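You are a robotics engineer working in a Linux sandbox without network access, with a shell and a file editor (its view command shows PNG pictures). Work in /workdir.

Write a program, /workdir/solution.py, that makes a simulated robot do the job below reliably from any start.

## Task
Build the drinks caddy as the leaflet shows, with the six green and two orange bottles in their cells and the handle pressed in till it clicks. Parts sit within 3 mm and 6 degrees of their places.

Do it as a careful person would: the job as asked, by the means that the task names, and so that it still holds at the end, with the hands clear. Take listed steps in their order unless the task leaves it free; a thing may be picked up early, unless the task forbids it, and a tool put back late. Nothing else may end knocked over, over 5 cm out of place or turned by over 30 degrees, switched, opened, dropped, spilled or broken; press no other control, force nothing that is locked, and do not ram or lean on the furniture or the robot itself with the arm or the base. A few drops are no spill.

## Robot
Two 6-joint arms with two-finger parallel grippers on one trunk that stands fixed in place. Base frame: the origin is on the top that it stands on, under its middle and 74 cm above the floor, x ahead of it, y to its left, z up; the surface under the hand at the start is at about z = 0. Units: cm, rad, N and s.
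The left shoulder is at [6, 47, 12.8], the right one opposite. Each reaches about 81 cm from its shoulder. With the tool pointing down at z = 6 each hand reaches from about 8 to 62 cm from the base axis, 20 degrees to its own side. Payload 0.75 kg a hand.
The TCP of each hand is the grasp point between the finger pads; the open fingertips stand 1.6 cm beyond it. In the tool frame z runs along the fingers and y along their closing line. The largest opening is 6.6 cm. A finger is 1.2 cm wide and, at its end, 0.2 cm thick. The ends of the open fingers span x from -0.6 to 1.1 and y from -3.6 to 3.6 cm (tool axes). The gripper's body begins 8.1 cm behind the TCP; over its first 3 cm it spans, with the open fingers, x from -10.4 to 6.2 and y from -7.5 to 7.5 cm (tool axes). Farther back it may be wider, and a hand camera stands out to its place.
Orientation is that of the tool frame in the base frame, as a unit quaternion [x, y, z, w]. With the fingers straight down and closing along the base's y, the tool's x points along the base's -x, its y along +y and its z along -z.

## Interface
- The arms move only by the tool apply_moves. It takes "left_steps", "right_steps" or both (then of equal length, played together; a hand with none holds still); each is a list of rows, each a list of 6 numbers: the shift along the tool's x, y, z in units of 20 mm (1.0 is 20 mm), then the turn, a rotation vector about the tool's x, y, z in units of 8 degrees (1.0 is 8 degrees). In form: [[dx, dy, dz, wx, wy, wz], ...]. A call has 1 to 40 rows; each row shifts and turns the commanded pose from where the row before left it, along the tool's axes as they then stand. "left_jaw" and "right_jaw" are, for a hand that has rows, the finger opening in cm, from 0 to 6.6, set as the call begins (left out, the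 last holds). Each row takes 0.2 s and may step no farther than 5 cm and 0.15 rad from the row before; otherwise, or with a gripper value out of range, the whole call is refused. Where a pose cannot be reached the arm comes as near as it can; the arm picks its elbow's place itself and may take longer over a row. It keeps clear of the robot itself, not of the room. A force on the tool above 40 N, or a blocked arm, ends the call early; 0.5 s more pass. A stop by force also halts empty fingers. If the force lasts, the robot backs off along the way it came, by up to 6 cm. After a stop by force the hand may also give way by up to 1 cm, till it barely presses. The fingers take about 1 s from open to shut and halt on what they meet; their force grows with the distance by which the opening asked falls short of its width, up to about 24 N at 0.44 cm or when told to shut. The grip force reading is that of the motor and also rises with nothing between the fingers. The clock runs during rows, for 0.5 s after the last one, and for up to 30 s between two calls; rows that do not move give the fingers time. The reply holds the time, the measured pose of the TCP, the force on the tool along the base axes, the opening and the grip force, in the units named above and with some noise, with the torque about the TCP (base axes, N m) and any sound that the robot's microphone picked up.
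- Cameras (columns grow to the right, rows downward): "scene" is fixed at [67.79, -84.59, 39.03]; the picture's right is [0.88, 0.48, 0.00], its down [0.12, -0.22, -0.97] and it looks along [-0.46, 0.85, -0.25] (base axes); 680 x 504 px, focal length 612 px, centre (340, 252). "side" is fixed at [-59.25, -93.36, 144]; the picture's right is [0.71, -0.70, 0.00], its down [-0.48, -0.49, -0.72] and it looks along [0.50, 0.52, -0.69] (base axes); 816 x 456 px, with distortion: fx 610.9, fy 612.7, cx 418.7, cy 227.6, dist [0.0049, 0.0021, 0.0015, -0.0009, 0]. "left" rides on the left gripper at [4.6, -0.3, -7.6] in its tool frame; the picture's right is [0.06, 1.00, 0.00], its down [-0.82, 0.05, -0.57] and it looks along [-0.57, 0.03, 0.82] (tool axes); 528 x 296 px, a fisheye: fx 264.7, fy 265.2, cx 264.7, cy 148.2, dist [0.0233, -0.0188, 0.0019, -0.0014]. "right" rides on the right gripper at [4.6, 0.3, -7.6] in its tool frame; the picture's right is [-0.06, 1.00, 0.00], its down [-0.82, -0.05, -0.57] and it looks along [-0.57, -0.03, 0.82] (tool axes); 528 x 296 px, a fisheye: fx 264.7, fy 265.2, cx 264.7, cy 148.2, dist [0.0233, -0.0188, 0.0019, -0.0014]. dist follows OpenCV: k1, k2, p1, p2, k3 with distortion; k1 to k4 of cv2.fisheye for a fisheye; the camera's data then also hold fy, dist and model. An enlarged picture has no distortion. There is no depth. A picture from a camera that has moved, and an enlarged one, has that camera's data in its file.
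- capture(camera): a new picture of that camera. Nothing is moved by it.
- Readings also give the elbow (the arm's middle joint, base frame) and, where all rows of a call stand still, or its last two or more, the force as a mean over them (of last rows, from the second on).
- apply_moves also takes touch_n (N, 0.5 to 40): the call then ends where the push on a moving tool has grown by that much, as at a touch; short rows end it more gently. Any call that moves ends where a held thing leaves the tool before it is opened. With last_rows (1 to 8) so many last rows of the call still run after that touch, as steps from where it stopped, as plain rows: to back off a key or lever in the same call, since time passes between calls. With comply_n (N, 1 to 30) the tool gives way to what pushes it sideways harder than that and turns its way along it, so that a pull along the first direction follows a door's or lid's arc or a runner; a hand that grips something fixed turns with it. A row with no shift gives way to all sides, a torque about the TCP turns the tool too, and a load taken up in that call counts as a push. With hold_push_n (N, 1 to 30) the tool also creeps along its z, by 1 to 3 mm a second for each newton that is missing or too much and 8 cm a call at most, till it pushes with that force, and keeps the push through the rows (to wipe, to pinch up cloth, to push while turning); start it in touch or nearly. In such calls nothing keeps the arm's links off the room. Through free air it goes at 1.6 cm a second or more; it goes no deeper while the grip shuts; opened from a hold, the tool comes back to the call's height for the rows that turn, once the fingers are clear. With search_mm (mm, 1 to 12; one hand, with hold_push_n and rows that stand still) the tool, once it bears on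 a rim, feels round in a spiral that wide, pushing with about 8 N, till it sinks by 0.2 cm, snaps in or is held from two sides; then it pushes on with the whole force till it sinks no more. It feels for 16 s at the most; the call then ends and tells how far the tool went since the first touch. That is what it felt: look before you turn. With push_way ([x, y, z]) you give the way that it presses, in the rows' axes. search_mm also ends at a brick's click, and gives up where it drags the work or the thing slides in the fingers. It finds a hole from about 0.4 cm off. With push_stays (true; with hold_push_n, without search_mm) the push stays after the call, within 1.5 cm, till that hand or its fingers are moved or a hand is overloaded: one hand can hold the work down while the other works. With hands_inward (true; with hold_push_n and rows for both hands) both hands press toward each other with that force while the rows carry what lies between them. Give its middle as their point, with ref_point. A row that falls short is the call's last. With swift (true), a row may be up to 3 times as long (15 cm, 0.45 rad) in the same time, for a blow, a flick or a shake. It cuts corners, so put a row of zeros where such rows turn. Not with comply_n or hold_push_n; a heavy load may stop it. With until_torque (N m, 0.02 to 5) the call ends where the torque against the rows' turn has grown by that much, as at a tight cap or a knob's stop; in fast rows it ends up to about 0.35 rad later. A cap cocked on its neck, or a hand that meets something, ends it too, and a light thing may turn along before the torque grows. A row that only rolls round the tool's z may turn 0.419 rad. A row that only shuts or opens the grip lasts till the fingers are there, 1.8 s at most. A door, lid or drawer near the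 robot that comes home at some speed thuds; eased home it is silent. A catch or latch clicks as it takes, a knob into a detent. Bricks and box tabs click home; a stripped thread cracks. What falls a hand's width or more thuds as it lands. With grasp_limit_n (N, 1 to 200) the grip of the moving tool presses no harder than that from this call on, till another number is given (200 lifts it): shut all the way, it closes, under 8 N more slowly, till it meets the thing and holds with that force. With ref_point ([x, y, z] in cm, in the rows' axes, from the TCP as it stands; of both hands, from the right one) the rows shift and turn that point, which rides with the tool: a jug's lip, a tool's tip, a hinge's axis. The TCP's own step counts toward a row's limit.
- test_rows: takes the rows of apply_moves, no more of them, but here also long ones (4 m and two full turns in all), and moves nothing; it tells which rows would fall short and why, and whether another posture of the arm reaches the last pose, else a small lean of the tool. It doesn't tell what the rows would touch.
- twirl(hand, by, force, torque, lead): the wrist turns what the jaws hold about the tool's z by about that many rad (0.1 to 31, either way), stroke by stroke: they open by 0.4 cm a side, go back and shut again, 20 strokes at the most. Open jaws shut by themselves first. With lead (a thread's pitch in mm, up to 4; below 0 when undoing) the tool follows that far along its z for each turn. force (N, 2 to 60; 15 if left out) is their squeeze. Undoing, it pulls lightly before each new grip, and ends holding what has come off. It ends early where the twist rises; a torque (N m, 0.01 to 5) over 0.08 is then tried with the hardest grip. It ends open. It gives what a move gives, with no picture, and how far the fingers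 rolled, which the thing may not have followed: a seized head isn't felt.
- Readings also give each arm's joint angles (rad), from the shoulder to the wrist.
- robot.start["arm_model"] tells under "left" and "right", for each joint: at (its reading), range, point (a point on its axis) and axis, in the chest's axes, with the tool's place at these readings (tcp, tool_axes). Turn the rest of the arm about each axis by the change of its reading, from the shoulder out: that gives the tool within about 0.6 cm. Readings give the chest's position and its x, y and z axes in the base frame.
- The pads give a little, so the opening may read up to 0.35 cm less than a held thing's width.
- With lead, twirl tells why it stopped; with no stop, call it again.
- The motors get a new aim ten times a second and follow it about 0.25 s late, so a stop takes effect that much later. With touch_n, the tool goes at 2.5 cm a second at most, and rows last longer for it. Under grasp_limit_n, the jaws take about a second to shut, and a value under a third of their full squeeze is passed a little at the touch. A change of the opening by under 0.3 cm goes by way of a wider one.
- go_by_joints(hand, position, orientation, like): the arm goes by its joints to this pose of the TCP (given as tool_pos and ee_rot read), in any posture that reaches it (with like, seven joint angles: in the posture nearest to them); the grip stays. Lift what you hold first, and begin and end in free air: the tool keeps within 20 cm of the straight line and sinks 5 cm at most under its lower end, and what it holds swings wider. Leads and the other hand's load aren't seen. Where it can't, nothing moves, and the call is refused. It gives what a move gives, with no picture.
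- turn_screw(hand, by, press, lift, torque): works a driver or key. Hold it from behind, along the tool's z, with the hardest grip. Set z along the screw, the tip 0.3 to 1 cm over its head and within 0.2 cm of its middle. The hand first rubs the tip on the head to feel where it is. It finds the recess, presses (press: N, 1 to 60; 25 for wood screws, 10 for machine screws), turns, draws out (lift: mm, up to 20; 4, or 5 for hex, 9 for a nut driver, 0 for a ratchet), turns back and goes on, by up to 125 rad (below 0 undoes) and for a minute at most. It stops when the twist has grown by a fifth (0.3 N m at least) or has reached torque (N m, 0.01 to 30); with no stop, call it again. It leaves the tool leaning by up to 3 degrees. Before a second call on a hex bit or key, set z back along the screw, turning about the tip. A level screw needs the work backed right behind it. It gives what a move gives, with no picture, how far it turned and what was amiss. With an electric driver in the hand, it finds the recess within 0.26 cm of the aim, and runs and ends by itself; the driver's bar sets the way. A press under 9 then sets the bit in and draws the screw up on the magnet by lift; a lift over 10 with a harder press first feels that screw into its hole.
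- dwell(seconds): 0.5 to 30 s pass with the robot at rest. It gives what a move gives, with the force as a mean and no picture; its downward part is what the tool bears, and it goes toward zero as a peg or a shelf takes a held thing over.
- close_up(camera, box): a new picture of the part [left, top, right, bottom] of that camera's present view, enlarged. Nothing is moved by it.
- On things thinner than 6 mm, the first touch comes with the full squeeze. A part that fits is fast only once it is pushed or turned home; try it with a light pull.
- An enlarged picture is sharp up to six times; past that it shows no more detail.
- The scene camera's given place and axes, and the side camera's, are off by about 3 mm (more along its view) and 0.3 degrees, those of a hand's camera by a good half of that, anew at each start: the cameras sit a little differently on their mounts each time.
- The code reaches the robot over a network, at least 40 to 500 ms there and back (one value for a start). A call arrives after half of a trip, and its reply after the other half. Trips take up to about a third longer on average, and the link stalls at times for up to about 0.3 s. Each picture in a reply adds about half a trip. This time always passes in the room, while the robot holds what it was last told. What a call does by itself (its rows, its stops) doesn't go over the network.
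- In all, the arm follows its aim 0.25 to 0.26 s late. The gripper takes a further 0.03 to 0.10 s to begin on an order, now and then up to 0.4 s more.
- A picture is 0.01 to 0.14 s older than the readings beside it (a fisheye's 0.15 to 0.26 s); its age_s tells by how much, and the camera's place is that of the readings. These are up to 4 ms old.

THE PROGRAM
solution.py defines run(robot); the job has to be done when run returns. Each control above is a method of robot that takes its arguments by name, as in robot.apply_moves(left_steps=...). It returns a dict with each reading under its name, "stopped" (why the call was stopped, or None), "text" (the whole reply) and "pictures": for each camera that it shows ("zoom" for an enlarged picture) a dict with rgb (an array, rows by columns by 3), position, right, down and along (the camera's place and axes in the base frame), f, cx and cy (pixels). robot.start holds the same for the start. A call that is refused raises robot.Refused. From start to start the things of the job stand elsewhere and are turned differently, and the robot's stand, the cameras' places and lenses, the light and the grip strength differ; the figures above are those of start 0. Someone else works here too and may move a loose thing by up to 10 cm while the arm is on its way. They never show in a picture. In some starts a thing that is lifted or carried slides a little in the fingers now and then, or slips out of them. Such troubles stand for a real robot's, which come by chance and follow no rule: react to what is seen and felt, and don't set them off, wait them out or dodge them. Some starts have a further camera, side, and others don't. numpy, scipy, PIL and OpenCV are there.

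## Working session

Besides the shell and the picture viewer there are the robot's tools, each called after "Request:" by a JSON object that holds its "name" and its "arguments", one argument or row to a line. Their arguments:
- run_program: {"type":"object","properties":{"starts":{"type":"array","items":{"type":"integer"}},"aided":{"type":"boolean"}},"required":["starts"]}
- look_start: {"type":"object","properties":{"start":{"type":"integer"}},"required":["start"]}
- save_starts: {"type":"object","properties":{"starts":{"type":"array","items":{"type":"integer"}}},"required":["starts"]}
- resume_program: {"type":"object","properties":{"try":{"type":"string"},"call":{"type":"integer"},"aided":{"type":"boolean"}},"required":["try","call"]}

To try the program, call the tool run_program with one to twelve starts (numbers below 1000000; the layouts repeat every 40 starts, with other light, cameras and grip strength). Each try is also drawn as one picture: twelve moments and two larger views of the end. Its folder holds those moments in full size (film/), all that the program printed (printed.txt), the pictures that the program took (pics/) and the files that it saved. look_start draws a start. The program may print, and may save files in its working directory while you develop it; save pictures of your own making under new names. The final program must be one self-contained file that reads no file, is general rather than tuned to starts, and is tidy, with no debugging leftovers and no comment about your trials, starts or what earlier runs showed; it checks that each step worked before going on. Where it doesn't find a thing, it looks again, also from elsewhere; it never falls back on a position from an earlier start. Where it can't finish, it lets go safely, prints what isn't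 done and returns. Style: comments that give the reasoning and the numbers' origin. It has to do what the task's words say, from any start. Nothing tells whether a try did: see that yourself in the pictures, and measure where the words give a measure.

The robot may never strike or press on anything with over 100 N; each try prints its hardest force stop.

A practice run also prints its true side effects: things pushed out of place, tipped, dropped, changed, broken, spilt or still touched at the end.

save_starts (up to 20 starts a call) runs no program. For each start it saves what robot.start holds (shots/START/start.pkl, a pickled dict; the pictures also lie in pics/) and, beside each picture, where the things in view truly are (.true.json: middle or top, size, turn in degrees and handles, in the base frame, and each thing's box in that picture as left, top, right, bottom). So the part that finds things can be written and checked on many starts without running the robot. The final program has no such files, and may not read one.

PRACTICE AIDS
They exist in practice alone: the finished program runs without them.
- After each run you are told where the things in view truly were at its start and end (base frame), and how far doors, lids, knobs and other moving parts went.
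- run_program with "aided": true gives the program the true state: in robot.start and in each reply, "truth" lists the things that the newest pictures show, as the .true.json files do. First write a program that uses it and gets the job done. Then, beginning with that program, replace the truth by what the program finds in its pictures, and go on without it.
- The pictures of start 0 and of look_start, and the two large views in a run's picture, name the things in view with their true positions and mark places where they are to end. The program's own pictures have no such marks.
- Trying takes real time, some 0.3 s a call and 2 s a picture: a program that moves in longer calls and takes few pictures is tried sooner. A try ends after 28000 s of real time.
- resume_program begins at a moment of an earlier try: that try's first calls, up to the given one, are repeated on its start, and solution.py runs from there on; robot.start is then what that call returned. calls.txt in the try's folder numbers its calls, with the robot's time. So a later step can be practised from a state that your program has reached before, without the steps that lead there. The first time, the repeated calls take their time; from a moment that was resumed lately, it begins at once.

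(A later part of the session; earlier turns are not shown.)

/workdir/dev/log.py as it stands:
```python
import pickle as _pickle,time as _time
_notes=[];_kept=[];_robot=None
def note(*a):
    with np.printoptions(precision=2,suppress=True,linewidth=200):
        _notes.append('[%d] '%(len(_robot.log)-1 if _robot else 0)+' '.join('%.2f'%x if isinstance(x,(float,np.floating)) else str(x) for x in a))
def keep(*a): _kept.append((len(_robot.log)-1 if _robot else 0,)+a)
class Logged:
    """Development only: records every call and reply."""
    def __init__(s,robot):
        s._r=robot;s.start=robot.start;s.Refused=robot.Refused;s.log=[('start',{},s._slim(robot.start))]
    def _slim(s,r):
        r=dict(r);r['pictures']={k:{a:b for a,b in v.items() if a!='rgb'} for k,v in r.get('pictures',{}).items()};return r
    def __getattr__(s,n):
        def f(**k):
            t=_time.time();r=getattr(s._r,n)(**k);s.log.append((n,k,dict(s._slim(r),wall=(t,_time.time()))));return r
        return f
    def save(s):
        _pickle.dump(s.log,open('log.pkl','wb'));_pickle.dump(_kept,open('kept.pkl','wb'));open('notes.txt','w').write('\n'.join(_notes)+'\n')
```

Request:
{"name": "run_program", "arguments": {
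  "starts": [204,231,241,243,245,247,248,249,251,253,255,256]
}}

```text
start 204: the program ran to its end; ended at 1023 s after 500 calls; force stops 0; side effects: none; picture: runs/022_start204/film.png
truly, at the start (base frame, cm): drinks caddy middle [31.0, 12.4, 3.5], turned -80.0 degrees; long divider middle [37.0, 43.1, 4.3], turned -83.0 degrees; short divider middle [19.1, 41.0, 4.3], turned -83.0 degrees; short divider middle [25.0, 41.7, 4.3], turned -83.0 degrees; short divider middle [31.0, 42.4, 4.3], turned -83.0 degrees; lime soda bottle middle [50.6, -28.7, 7.6], turned 157.0 degrees; lime soda bottle middle [28.4, -9.2, 7.6], turned 50.0 degrees; lime soda bottle middle [5.7, -19.0, 7.6], turned 84.0 degrees; orange soda bottle middle [34.1, -46.8, 7.6], turned 154.0 degrees; lime soda bottle middle [12.7, 0.7, 7.6], turned 41.0 degrees; lime soda bottle middle [34.7, -18.3, 7.6], turned -93.0 degrees; lime soda bottle middle [41.2, -28.6, 7.6], turned 2.0 degrees; orange soda bottle middle [17.1, -36.3, 7.6], turned -94.0 degrees; caddy handle middle [48.7, 1.4, 11.2], turned -95.0 degrees; handle holder middle [48.7, 1.4, 2.0], turned -95.0 degrees; divider holder middle [28.0, 42.0, 1.3], turned -83.0 degrees
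truly, at the end (base frame, cm): drinks caddy middle [31.0, 12.4, 3.5], turned -81.0 degrees; long divider middle [31.0, 12.4, 4.6], turned -80.0 degrees; short divider middle [29.9, 18.7, 4.6], turned 9.0 degrees; short divider middle [31.0, 12.3, 4.6], turned -170.0 degrees; short divider middle [32.0, 6.1, 4.6], turned 9.0 degrees; lime soda bottle middle [28.4, 8.8, 8.7], turned -156.0 degrees; lime soda bottle middle [32.6, 22.3, 8.7], turned 82.0 degrees; lime soda bottle middle [26.5, 21.1, 8.7], turned 99.0 degrees; orange soda bottle middle [35.7, 3.5, 8.7], turned -144.0 degrees; lime soda bottle middle [33.7, 16.0, 8.7], turned 103.0 degrees; lime soda bottle middle [34.8, 9.9, 8.7], turned -46.0 degrees; lime soda bottle middle [27.2, 15.1, 8.7], turned -26.0 degrees; orange soda bottle middle [29.4, 2.5, 8.7], turned -14.0 degrees; caddy handle middle [31.0, 12.4, 13.4], turned -80.0 degrees; divider holder middle [28.1, 42.1, 1.3], turned -83.0 degrees
The caddy is built.

start 231: the program ran to its end; ended at 1170 s after 542 calls; force stops 0; side effects: none; picture: runs/022_start231/film.png
truly, at the start (base frame, cm): drinks caddy middle [24.8, 8.0, 3.5], turned -13.0 degrees; long divider middle [48.8, 39.0, 4.3], turned -79.0 degrees; short divider middle [31.1, 35.6, 4.3], turned -79.0 degrees; short divider middle [37.0, 36.7, 4.3], turned -79.0 degrees; short divider middle [42.9, 37.9, 4.3], turned -79.0 degrees; lime soda bottle middle [51.9, -27.4, 7.6], turned 14.0 degrees; lime soda bottle middle [50.0, -41.4, 7.6], turned 19.0 degrees; lime soda bottle middle [24.7, -11.1, 7.6], turned 67.0 degrees; orange soda bottle middle [66.9, 1.7, 7.6], turned -151.0 degrees; lime soda bottle middle [13.7, -11.4, 7.6], turned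 -132.0 degrees; lime soda bottle middle [24.5, -21.5, 7.6], turned -134.0 degrees; lime soda bottle middle [33.4, -9.4, 7.6], turned 154.0 degrees; orange soda bottle middle [20.2, -49.4, 7.6], turned -45.0 degrees; caddy handle middle [49.5, 2.2, 11.2], turned -79.0 degrees; handle holder middle [49.5, 2.2, 2.0], turned -79.0 degrees; divider holder middle [39.9, 37.3, 1.3], turned -79.0 degrees
truly, at the end (base frame, cm): drinks caddy middle [24.8, 8.0, 3.5], turned -13.0 degrees; long divider middle [24.7, 8.1, 4.6], turned -13.0 degrees; short divider middle [18.5, 9.5, 4.6], turned -103.0 degrees; short divider middle [31.0, 6.6, 4.6], turned -103.0 degrees; short divider middle [24.8, 8.0, 4.6], turned -103.0 degrees; lime soda bottle middle [21.1, 5.7, 8.7], turned 9.0 degrees; lime soda bottle middle [27.0, 4.2, 8.7], turned 72.0 degrees; lime soda bottle middle [22.5, 11.8, 8.7], turned -26.0 degrees; orange soda bottle middle [35.0, 9.0, 8.7], turned -96.0 degrees; lime soda bottle middle [28.6, 10.4, 8.7], turned -107.0 degrees; lime soda bottle middle [16.1, 13.3, 8.7], turned -125.0 degrees; lime soda bottle middle [14.7, 7.2, 8.7], turned 179.0 degrees; orange soda bottle middle [33.5, 2.9, 8.7], turned 10.0 degrees; caddy handle middle [24.8, 8.0, 13.4], turned -13.0 degrees; divider holder middle [39.7, 37.3, 1.3], turned -79.0 degrees
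Setback: the left arm stopped: stopped in row 9 (left hand): the held thing left the tool; the commanded pose is now the measured one
The caddy is built.

start 241: the program ran to its end; ended at 981 s after 481 calls; force stops 0; side effects: none; picture: runs/022_start241/film.png
truly, at the start (base frame, cm): drinks caddy middle [28.2, 3.6, 3.5], turned -88.0 degrees; long divider middle [39.2, 34.0, 4.3], turned -97.0 degrees; short divider middle [21.3, 36.1, 4.3], turned -97.0 degrees; short divider middle [27.3, 35.4, 4.3], turned -97.0 degrees; short divider middle [33.3, 34.7, 4.3], turned -97.0 degrees; lime soda bottle middle [52.9, -23.2, 7.6], turned -171.0 degrees; lime soda bottle middle [5.0, -18.6, 7.6], turned -138.0 degrees; lime soda bottle middle [22.3, -39.7, 7.6], turned 178.0 degrees; orange soda bottle middle [42.8, -22.7, 7.6], turned 121.0 degrees; lime soda bottle middle [17.1, -16.5, 7.6], turned -101.0 degrees; lime soda bottle middle [37.1, -31.4, 7.6], turned -14.0 degrees; lime soda bottle middle [8.2, -31.7, 7.6], turned -168.0 degrees; orange soda bottle middle [28.5, -17.1, 7.6], turned 114.0 degrees; caddy handle middle [43.9, -0.3, 11.2], turned -96.0 degrees; handle holder middle [43.9, -0.3, 2.0], turned -96.0 degrees; divider holder middle [30.3, 35.1, 1.3], turned -97.0 degrees
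truly, at the end (base frame, cm): drinks caddy middle [28.1, 3.8, 3.5], turned -88.0 degrees; long divider middle [28.2, 3.8, 4.6], turned -88.0 degrees; short divider middle [28.0, 10.1, 4.6], turned 2.0 degrees; short divider middle [28.4, -2.6, 4.6], turned -178.0 degrees; short divider middle [28.2, 3.7, 4.6], turned -178.0 degrees; lime soda bottle middle [24.7, 13.2, 8.7], turned -147.0 degrees; lime soda bottle middle [31.5, 0.6, 8.7], turned -174.0 degrees; lime soda bottle middle [25.0, 0.4, 8.7], turned -113.0 degrees; orange soda bottle middle [25.3, -5.7, 8.7], turned 145.0 degrees; lime soda bottle middle [31.1, 13.5, 8.7], turned -137.0 degrees; lime soda bottle middle [31.4, 7.2, 8.7], turned 25.0 degrees; lime soda bottle middle [24.8, 6.9, 8.7], turned -143.0 degrees; orange soda bottle middle [31.7, -5.7, 8.7], turned 123.0 degrees; caddy handle middle [28.1, 3.8, 13.4], turned -88.0 degrees; divider holder middle [30.2, 35.1, 1.3], turned -97.0 degrees
The caddy is built.

start 243: the program ran to its end; ended at 1051 s after 516 calls; force stops 0; side effects: none; picture: runs/022_start243/film.png
truly, at the start (base frame, cm): drinks caddy middle [23.7, 12.2, 3.5], turned -4.0 degrees; long divider middle [47.7, 37.6, 4.3], turned -86.0 degrees; short divider middle [29.7, 36.4, 4.3], turned -86.0 degrees; short divider middle [35.7, 36.8, 4.3], turned -86.0 degrees; short divider middle [41.7, 37.2, 4.3], turned -86.0 degrees; lime soda bottle middle [50.3, -33.3, 7.6], turned 21.0 degrees; lime soda bottle middle [63.6, -5.7, 7.6], turned -35.0 degrees; lime soda bottle middle [15.0, -30.1, 7.6], turned -9.0 degrees; orange soda bottle middle [35.8, -6.7, 7.6], turned -64.0 degrees; lime soda bottle middle [43.4, -46.0, 7.6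], turned 19.0 degrees; lime soda bottle middle [14.3, -1.9, 7.6], turned -97.0 degrees; lime soda bottle middle [20.7, -10.2, 7.6], turned 12.0 degrees; orange soda bottle middle [36.4, -23.0, 7.6], turned -166.0 degrees; caddy handle middle [50.4, 0.6, 11.2], turned -95.0 degrees; handle holder middle [50.4, 0.6, 2.0], turned -95.0 degrees; divider holder middle [38.7, 37.0, 1.3], turned -86.0 degrees
truly, at the end (base frame, cm): drinks caddy middle [23.7, 12.2, 3.5], turned -4.0 degrees; long divider middle [23.7, 12.2, 4.6], turned -4.0 degrees; short divider middle [23.7, 12.2, 4.6], turned -94.0 degrees; short divider middle [17.4, 12.7, 4.6], turned -94.0 degrees; short divider middle [30.1, 11.8, 4.6], turned -94.0 degrees; lime soda bottle middle [14.1, 9.8, 8.7], turned 70.0 degrees; lime soda bottle middle [20.7, 15.5, 8.7], turned -152.0 degrees; lime soda bottle middle [20.3, 9.4, 8.7], turned -51.0 degrees; orange soda bottle middle [33.4, 14.7, 8.7], turned -121.0 degrees; lime soda bottle middle [26.6, 8.8, 8.7], turned 82.0 degrees; lime soda bottle middle [14.4, 16.2, 8.7], turned -151.0 degrees; lime soda bottle middle [27.2, 15.2, 8.7], turned 30.0 degrees; orange soda bottle middle [33.1, 8.5, 8.7], turned -133.0 degrees; caddy handle middle [23.7, 12.2, 13.4], turned -4.0 degrees; divider holder middle [38.6, 37.0, 1.3], turned -86.0 degrees
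The caddy is built.

start 245: the program ran to its end; ended at 1022 s after 487 calls; force stops 0; side effects: none; picture: runs/022_start245/film.png
truly, at the start (base frame, cm): drinks caddy middle [36.5, 2.8, 3.5], turned -87.0 degrees; long divider middle [39.7, 33.1, 4.3], turned -108.0 degrees; short divider middle [22.6, 38.5, 4.3], turned -108.0 degrees; short divider middle [28.3, 36.7, 4.3], turned -108.0 degrees; short divider middle [34.0, 34.9, 4.3], turned -108.0 degrees; lime soda bottle middle [40.8, -27.8, 7.6], turned -64.0 degrees; lime soda bottle middle [29.0, -20.4, 7.6], turned -99.0 degrees; lime soda bottle middle [42.9, -19.7, 7.6], turned 93.0 degrees; orange soda bottle middle [22.8, 2.7, 7.6], turned -37.0 degrees; lime soda bottle middle [43.0, -37.5, 7.6], turned -18.0 degrees; lime soda bottle middle [12.8, -10.2, 7.6], turned -128.0 degrees; lime soda bottle middle [56.5, -42.4, 7.6], turned 99.0 degrees; orange soda bottle middle [29.3, -32.3, 7.6], turned 79.0 degrees; caddy handle middle [51.7, -2.6, 11.2], turned -87.0 degrees; handle holder middle [51.7, -2.6, 2.0], turned -87.0 degrees; divider holder middle [31.2, 35.8, 1.3], turned -108.0 degrees
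truly, at the end (base frame, cm): drinks caddy middle [36.4, 3.0, 3.5], turned -87.0 degrees; long divider middle [36.4, 3.0, 4.6], turned 92.0 degrees; short divider middle [36.4, 3.0, 4.6], turned 3.0 degrees; short divider middle [36.7, -3.4, 4.6], turned -177.0 degrees; short divider middle [36.1, 9.4, 4.6], turned -177.0 degrees; lime soda bottle middle [39.8, 0.0, 8.7], turned -39.0 degrees; lime soda bottle middle [33.3, -0.2, 8.7], turned -89.0 degrees; lime soda bottle middle [33.0, 6.1, 8.7], turned 118.0 degrees; orange soda bottle middle [40.0, -6.3, 8.7], turned -27.0 degrees; lime soda bottle middle [32.8, 12.5, 8.7], turned -37.0 degrees; lime soda bottle middle [39.3, 12.7, 8.7], turned -72.0 degrees; lime soda bottle middle [39.3, 6.4, 8.7], turned 140.0 degrees; orange soda bottle middle [33.6, -6.6, 8.7], turned 104.0 degrees; caddy handle middle [36.4, 3.0, 13.4], turned -87.0 degrees; divider holder middle [31.0, 35.9, 1.3], turned -108.0 degrees
The caddy is built.

start 247: the program ran to its end; ended at 1029 s after 515 calls; force stops 0; side effects: none; picture: runs/022_start247/film.png
truly, at the start (base frame, cm): drinks caddy middle [32.2, 11.7, 3.5], turned -91.0 degrees; long divider middle [40.0, 45.7, 4.3], turned -74.0 degrees; short divider middle [22.7, 40.6, 4.3], turned -74.0 degrees; short divider middle [28.5, 42.3, 4.3], turned -74.0 degrees; short divider middle [34.3, 44.0, 4.3], turned -74.0 degrees; lime soda bottle middle [53.0, -24.6, 7.6], turned -56.0 degrees; lime soda bottle middle [15.8, -16.4, 7.6], turned -137.0 degrees; lime soda bottle middle [42.1, -20.9, 7.6], turned -50.0 degrees; orange soda bottle middle [15.0, -6.5, 7.6], turned 13.0 degrees; lime soda bottle middle [25.2, -15.5, 7.6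], turned 41.0 degrees; lime soda bottle middle [14.0, 7.1, 7.6], turned 131.0 degrees; lime soda bottle middle [46.6, -34.3, 7.6], turned -85.0 degrees; orange soda bottle middle [25.8, -42.5, 7.6], turned 72.0 degrees; caddy handle middle [49.6, 5.6, 11.2], turned -97.0 degrees; handle holder middle [49.6, 5.6, 2.0], turned -97.0 degrees; divider holder middle [31.4, 43.2, 1.3], turned -74.0 degrees
truly, at the end (base frame, cm): drinks caddy middle [32.2, 11.7, 3.5], turned -91.0 degrees; long divider middle [32.3, 11.7, 4.6], turned -91.0 degrees; short divider middle [32.3, 18.1, 4.6], turned -1.0 degrees; short divider middle [32.2, 11.7, 4.6], turned -1.0 degrees; short divider middle [32.1, 5.3, 4.6], turned 0.0 degrees; lime soda bottle middle [35.4, 8.4, 8.7], turned -49.0 degrees; lime soda bottle middle [35.5, 14.8, 8.7], turned -86.0 degrees; lime soda bottle middle [29.1, 8.7, 8.7], turned -20.0 degrees; orange soda bottle middle [35.5, 2.2, 8.7], turned -9.0 degrees; lime soda bottle middle [29.2, 21.2, 8.7], turned 78.0 degrees; lime soda bottle middle [35.7, 21.2, 8.7], turned 168.0 degrees; lime soda bottle middle [29.2, 15.0, 8.7], turned -94.0 degrees; orange soda bottle middle [29.0, 2.2, 8.7], turned 122.0 degrees; caddy handle middle [32.2, 11.7, 13.4], turned -91.0 degrees; divider holder middle [31.1, 43.1, 1.3], turned -73.0 degrees
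Setback: the right arm stopped: stopped in row 7 (right hand): the held thing left the tool; the commanded pose is now the measured one
The caddy is built.

start 248: the program ran to its end; ended at 1080 s after 554 calls; force stops 0; side effects: none; picture: runs/022_start248/film.png
truly, at the start (base frame, cm): drinks caddy middle [31.8, 18.2, 3.5], turned 92.0 degrees; long divider middle [49.6, 45.7, 4.3], turned -83.0 degrees; short divider middle [31.7, 43.6, 4.3], turned -83.0 degrees; short divider middle [37.7, 44.3, 4.3], turned -83.0 degrees; short divider middle [43.6, 45.0, 4.3], turned -83.0 degrees; lime soda bottle middle [39.3, -2.9, 7.6], turned 11.0 degrees; lime soda bottle middle [18.9, -28.9, 7.6], turned 80.0 degrees; lime soda bottle middle [34.7, -29.5, 7.6], turned 179.0 degrees; orange soda bottle middle [14.9, -15.0, 7.6], turned 164.0 degrees; lime soda bottle middle [41.0, -16.1, 7.6], turned -75.0 degrees; lime soda bottle middle [47.4, -29.8, 7.6], turned 145.0 degrees; lime soda bottle middle [30.2, -8.7, 7.6], turned 175.0 degrees; orange soda bottle middle [17.4, 8.2, 7.6], turned 17.0 degrees; caddy handle middle [50.7, 5.5, 11.2], turned -89.0 degrees; divider holder middle [40.7, 44.7, 1.3], turned -83.0 degrees; handle holder middle [50.7, 5.5, 2.0], turned -89.0 degrees
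truly, at the end (base frame, cm): drinks caddy middle [31.8, 18.2, 3.5], turned 92.0 degrees; long divider middle [31.8, 18.2, 4.6], turned -88.0 degrees; short divider middle [31.6, 24.6, 4.6], turned 2.0 degrees; short divider middle [31.8, 18.2, 4.6], turned 2.0 degrees; short divider middle [32.0, 11.8, 4.6], turned 2.0 degrees; lime soda bottle middle [34.8, 21.7, 8.7], turned 21.0 degrees; lime soda bottle middle [28.7, 14.8, 8.7], turned 119.0 degrees; lime soda bottle middle [35.2, 15.1, 8.7], turned -81.0 degrees; orange soda bottle middle [28.8, 8.6, 8.7], turned 159.0 degrees; lime soda bottle middle [28.6, 21.2, 8.7], turned -36.0 degrees; lime soda bottle middle [34.7, 28.0, 8.7], turned -85.0 degrees; lime soda bottle middle [28.4, 27.7, 8.7], turned -160.0 degrees; orange soda bottle middle [35.3, 8.7, 8.7], turned 7.0 degrees; caddy handle middle [31.8, 18.2, 13.4], turned -88.0 degrees; divider holder middle [40.5, 44.6, 1.3], turned -83.0 degrees
Setback: the right arm stopped: stopped in row 7 (right hand): the held thing left the tool; the commanded pose is now the measured one
The caddy is built.

start 249: the program ran to its end; ended at 1280 s after 492 calls; force stops 0; side effects: none; picture: runs/022_start249/film.png
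truly, at the start (base frame, cm): drinks caddy middle [21.8, 8.7, 3.5], turned 92.0 degrees; long divider middle [39.7, 36.9, 4.3], turned -81.0 degrees; short divider middle [21.9, 34.2, 4.3], turned -81.0 degrees; short divider middle [27.8, 35.1, 4.3], turned -81.0 degrees; short divider middle [33.7, 36.0, 4.3], turned -81.0 degrees; lime soda bottle middle [21.6, -17.5, 7.6], turned 32.0 degrees; lime soda bottle middle [47.9, -32.4, 7.6], turned 177.0 degrees; lime soda bottle middle [16.1, -30.7, 7.6], turned -158.0 degrees; orange soda bottle middle [60.5, -9.5, 7.6], turned -173.0 degrees; lime soda bottle middle [12.6, -13.2, 7.6], turned -102.0 degrees; lime soda bottle middle [31.9, -17.2, 7.6], turned 35.0 degrees; lime soda bottle middle [18.3, -59.7, 7.6], turned 176.0 degrees; orange soda bottle middle [32.5, -34.3, 7.6], turned 138.0 degrees; caddy handle middle [44.6, -1.1, 11.2], turned -92.0 degrees; handle holder middle [44.6, -1.1, 2.0], turned -92.0 degrees; divider holder middle [30.8, 35.6, 1.3], turned -81.0 degrees
truly, at the end (base frame, cm): drinks caddy middle [21.7, 8.8, 3.5], turned 92.0 degrees; long divider middle [21.7, 8.8, 4.6], turned -88.0 degrees; short divider middle [21.8, 8.7, 4.6], turned 2.0 degrees; short divider middle [21.5, 15.2, 4.6], turned 2.0 degrees; short divider middle [21.9, 2.4, 4.6], turned -178.0 degrees; lime soda bottle middle [18.3, 18.2, 8.7], turned 117.0 degrees; lime soda bottle middle [18.5, 5.5, 8.7], turned -144.0 degrees; lime soda bottle middle [18.4, 11.8, 8.7], turned -119.0 degrees; orange soda bottle middle [25.1, -0.7, 8.7], turned -164.0 degrees; lime soda bottle middle [24.7, 18.5, 8.7], turned -123.0 degrees; lime soda bottle middle [25.1, 5.8, 8.7], turned 59.0 degrees; lime soda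 bottle middle [24.9, 12.1, 8.7], turned -99.0 degrees; orange soda bottle middle [18.9, -0.8, 8.7], turned 178.0 degrees; caddy handle middle [21.7, 8.8, 13.4], turned -88.0 degrees; divider holder middle [30.8, 35.6, 1.3], turned -81.0 degrees
The caddy is built.

start 251: the program ran to its end; ended at 1151 s after 525 calls; force stops 0; side effects: none; picture: runs/022_start251/film.png
truly, at the start (base frame, cm): drinks caddy middle [27.0, 15.0, 3.5], turned -10.0 degrees; long divider middle [46.6, 36.0, 4.3], turned -95.0 degrees; short divider middle [28.7, 37.6, 4.3], turned -95.0 degrees; short divider middle [34.7, 37.1, 4.3], turned -95.0 degrees; short divider middle [40.6, 36.5, 4.3], turned -95.0 degrees; lime soda bottle middle [31.6, -26.1, 7.6], turned 84.0 degrees; lime soda bottle middle [36.7, -12.0, 7.6], turned 62.0 degrees; lime soda bottle middle [52.9, -37.1, 7.6], turned -58.0 degrees; orange soda bottle middle [12.8, -27.7, 7.6], turned 169.0 degrees; lime soda bottle middle [13.3, -2.1, 7.6], turned 162.0 degrees; lime soda bottle middle [36.3, -1.1, 7.6], turned 78.0 degrees; lime soda bottle middle [65.2, 7.3, 7.6], turned -88.0 degrees; orange soda bottle middle [29.1, -53.2, 7.6], turned -22.0 degrees; caddy handle middle [52.9, -4.7, 11.2], turned -81.0 degrees; handle holder middle [52.9, -4.7, 2.0], turned -81.0 degrees; divider holder middle [37.7, 36.8, 1.3], turned -95.0 degrees
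truly, at the end (base frame, cm): drinks caddy middle [27.0, 15.0, 3.5], turned -10.0 degrees; long divider middle [27.0, 15.1, 4.6], turned -10.0 degrees; short divider middle [27.0, 15.0, 4.6], turned -100.0 degrees; short divider middle [20.8, 16.1, 4.6], turned -100.0 degrees; short divider middle [33.3, 13.9, 4.6], turned -100.0 degrees; lime soda bottle middle [29.6, 11.5, 8.7], turned 81.0 degrees; lime soda bottle middle [23.2, 12.6, 8.7], turned 90.0 degrees; lime soda bottle middle [17.0, 13.7, 8.7], turned -46.0 degrees; orange soda bottle middle [36.0, 10.3, 8.7], turned 152.0 degrees; lime soda bottle middle [24.5, 18.7, 8.7], turned -171.0 degrees; lime soda bottle middle [30.8, 17.6, 8.7], turned 91.0 degrees; lime soda bottle middle [18.2, 19.8, 8.7], turned -135.0 degrees; orange soda bottle middle [36.9, 16.4, 8.7], turned 127.0 degrees; caddy handle middle [27.0, 15.0, 13.4], turned -10.0 degrees; divider holder middle [37.5, 36.8, 1.3], turned -95.0 degrees
The caddy is built.

start 253: the program ran to its end; ended at 1079 s after 541 calls; force stops 0; side effects: none; picture: runs/022_start253/film.png
truly, at the start (base frame, cm): drinks caddy middle [25.3, 20.0, 3.5], turned -63.0 degrees; long divider middle [45.3, 49.2, 4.3], turned -82.0 degrees; short divider middle [27.5, 46.8, 4.3], turned -82.0 degrees; short divider middle [33.4, 47.6, 4.3], turned -82.0 degrees; short divider middle [39.4, 48.4, 4.3], turned -82.0 degrees; lime soda bottle middle [24.8, -22.7, 7.6], turned 0.0 degrees; lime soda bottle middle [52.8, -23.7, 7.6], turned 47.0 degrees; lime soda bottle middle [33.3, -32.2, 7.6], turned -177.0 degrees; orange soda bottle middle [42.6, -35.2, 7.6], turned 179.0 degrees; lime soda bottle middle [21.9, -13.2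, 7.6], turned -82.0 degrees; lime soda bottle middle [14.9, -4.4, 7.6], turned 97.0 degrees; lime soda bottle middle [51.5, -11.1, 7.6], turned -56.0 degrees; orange soda bottle middle [18.7, -34.3, 7.6], turned 122.0 degrees; caddy handle middle [45.8, 12.4, 11.2], turned -90.0 degrees; handle holder middle [45.8, 12.4, 2.0], turned -90.0 degrees; divider holder middle [36.4, 48.0, 1.3], turned -82.0 degrees
truly, at the end (base frame, cm): drinks caddy middle [25.3, 20.0, 3.5], turned -63.0 degrees; long divider middle [25.3, 20.1, 4.6], turned -62.0 degrees; short divider middle [22.4, 25.7, 4.6], turned 27.0 degrees; short divider middle [25.3, 20.0, 4.6], turned -152.0 degrees; short divider middle [28.3, 14.4, 4.6], turned -152.0 degrees; lime soda bottle middle [24.0, 15.8, 8.7], turned 64.0 degrees; lime soda bottle middle [21.1, 21.5, 8.7], turned 21.0 degrees; lime soda bottle middle [18.1, 27.1, 8.7], turned 160.0 degrees; orange soda bottle middle [27.0, 10.2, 8.7], turned -146.0 degrees; lime soda bottle middle [23.8, 30.0, 8.7], turned -92.0 degrees; lime soda bottle middle [26.7, 24.2, 8.7], turned 87.0 degrees; lime soda bottle middle [29.6, 18.8, 8.7], turned -51.0 degrees; orange soda bottle middle [32.7, 13.2, 8.7], turned 125.0 degrees; caddy handle middle [25.3, 20.0, 13.4], turned -63.0 degrees; divider holder middle [36.4, 48.0, 1.3], turned -82.0 degrees
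Setback: the right arm stopped: stopped in row 8 (right hand): the held thing left the tool; the commanded pose is now the measured one
The caddy is built.

start 255: the program ran to its end; ended at 1079 s after 491 calls; force stops 0; side effects: none; picture: runs/022_start255/film.png
truly, at the start (base frame, cm): drinks caddy middle [23.3, 2.0, 3.5], turned -96.0 degrees; long divider middle [39.6, 33.0, 4.3], turned -98.0 degrees; short divider middle [21.8, 35.5, 4.3], turned -98.0 degrees; short divider middle [27.7, 34.7, 4.3], turned -98.0 degrees; short divider middle [33.7, 33.9, 4.3], turned -98.0 degrees; lime soda bottle middle [42.0, -17.9, 7.6], turned -33.0 degrees; lime soda bottle middle [28.5, -38.1, 7.6], turned 86.0 degrees; lime soda bottle middle [26.6, -49.3, 7.6], turned 117.0 degrees; orange soda bottle middle [40.5, 2.9, 7.6], turned -7.0 degrees; lime soda bottle middle [46.2, -28.5, 7.6], turned 65.0 degrees; lime soda bottle middle [20.7, -20.0, 7.6], turned -54.0 degrees; lime soda bottle middle [65.3, -26.1, 7.6], turned 52.0 degrees; orange soda bottle middle [53.5, -37.4, 7.6], turned -32.0 degrees; caddy handle middle [55.9, 0.6, 11.2], turned -90.0 degrees; divider holder middle [30.7, 34.3, 1.3], turned -98.0 degrees; caddy leaflet middle [64.5, 42.9, 13.3], turned -90.0 degrees
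truly, at the end (base frame, cm): drinks caddy middle [23.3, 2.1, 3.5], turned -96.0 degrees; long divider middle [23.3, 2.2, 4.6], turned -96.0 degrees; short divider middle [22.6, -4.2, 4.6], turned 174.0 degrees; short divider middle [23.3, 2.2, 4.6], turned 174.0 degrees; short divider middle [24.0, 8.5, 4.6], turned 174.0 degrees; lime soda bottle middle [26.2, -1.3, 8.7], turned -2.0 degrees; lime soda bottle middle [26.8, 5.1, 8.7], turned 132.0 degrees; lime soda bottle middle [20.0, -0.5, 8.7], turned 178.0 degrees; orange soda bottle middle [25.4, -7.6, 8.7], turned 10.0 degrees; lime soda bottle middle [20.5, 5.7, 8.7], turned 96.0 degrees; lime soda bottle middle [21.4, 12.2, 8.7], turned -68.0 degrees; lime soda bottle middle [27.5, 11.4, 8.7], turned 98.0 degrees; orange soda bottle middle [19.2, -6.8, 8.7], turned 15.0 degrees; caddy handle middle [23.3, 2.1, 13.4], turned -96.0 degrees; divider holder middle [30.6, 34.3, 1.3], turned -98.0 degrees
The caddy is built.

start 256: the program ran to its end; ended at 1151 s after 537 calls; force stops 0; side effects: none; picture: runs/022_start256/film.png
truly, at the start (base frame, cm): drinks caddy middle [32.5, 18.9, 3.5], turned -99.0 degrees; long divider middle [46.6, 47.0, 4.3], turned -96.0 degrees; short divider middle [28.7, 48.8, 4.3], turned -96.0 degrees; short divider middle [34.7, 48.2, 4.3], turned -96.0 degrees; short divider middle [40.6, 47.6, 4.3], turned -96.0 degrees; lime soda bottle middle [63.3, 2.1, 7.6], turned 148.0 degrees; lime soda bottle middle [14.5, 6.3, 7.6], turned -81.0 degrees; lime soda bottle middle [41.5, -25.5, 7.6], turned -178.0 degrees; orange soda bottle middle [34.8, -16.7, 7.6], turned 140.0 degrees; lime soda bottle middle [7.4, -24.9, 7.6], turned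 -144.0 degrees; lime soda bottle middle [28.3, -28.4, 7.6], turned 175.0 degrees; lime soda bottle middle [53.6, -24.0, 7.6], turned -6.0 degrees; orange soda bottle middle [17.8, -5.3, 7.6], turned 136.0 degrees; caddy handle middle [50.4, 14.4, 11.2], turned -84.0 degrees; divider holder middle [37.6, 47.9, 1.3], turned -96.0 degrees; caddy leaflet middle [68.2, 51.6, 13.3], turned -89.0 degrees
truly, at the end (base frame, cm): drinks caddy middle [32.5, 18.9, 3.5], turned -99.0 degrees; long divider middle [32.5, 18.9, 4.6], turned 81.0 degrees; short divider middle [31.5, 12.6, 4.6], turned -9.0 degrees; short divider middle [33.5, 25.3, 4.6], turned 171.0 degrees; short divider middle [32.5, 18.8, 4.6], turned 171.0 degrees; lime soda bottle middle [30.0, 22.4, 8.7], turned 161.0 degrees; lime soda bottle middle [36.2, 21.4, 8.7], turned -38.0 degrees; lime soda bottle middle [37.2, 27.7, 8.7], turned -90.0 degrees; orange soda bottle middle [27.8, 10.1, 8.7], turned -176.0 degrees; lime soda bottle middle [31.1, 28.9, 8.7], turned -116.0 degrees; lime soda bottle middle [35.1, 15.3, 8.7], turned 98.0 degrees; lime soda bottle middle [28.9, 16.1, 8.7], turned 8.0 degrees; orange soda bottle middle [34.0, 8.7, 8.7], turned 164.0 degrees; caddy handle middle [32.5, 18.9, 13.4], turned -99.0 degrees; divider holder middle [37.6, 47.9, 1.3], turned -96.0 degrees
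The caddy is built.
```

```bash
cd /workdir && cp -r src /tmp/src_022 && wc -l src/* && cat dev/build.py && ls && ls runs 2>/dev/null | tail -5
```

```text
    94 src/a_geom.py
   242 src/b_shapes.py
   245 src/c_view.py
    86 src/d_arm.py
   117 src/e_estimate.py
   195 src/f_motion.py
   240 src/g_world.py
   283 src/h_search.py
   335 src/i_plan.py
   440 src/j_build.py
  2277 total
"""build.py [final | dev EXTRA.py ...]"""
import sys,glob,re
src=''.join(open(f).read() for f in sorted(glob.glob('/workdir/src/*.py')))
if sys.argv[1]=='final':
    src=''.join(l for l in src.splitlines(True) if not l.rstrip().endswith('#DEV'))
else:
    src+='\n'+open('/workdir/dev/log.py').read()
    for f in sys.argv[2:]: src+='\n'+open(f).read()
    src+='''
_run=run
def run(robot):
    global _robot
    _robot=robot=Logged(robot)
    try: _run(robot)
    except BaseException:
        import traceback;note(traceback.format_exc());raise
    finally: robot.save()
'''
open('/workdir/solution.py','w').write(src)
print(len(src.splitlines()),'lines')
dev
pics
runs
shots
solution.py
src
start0
view
022_start249
022_start251
022_start253
022_start255
022_start256
```

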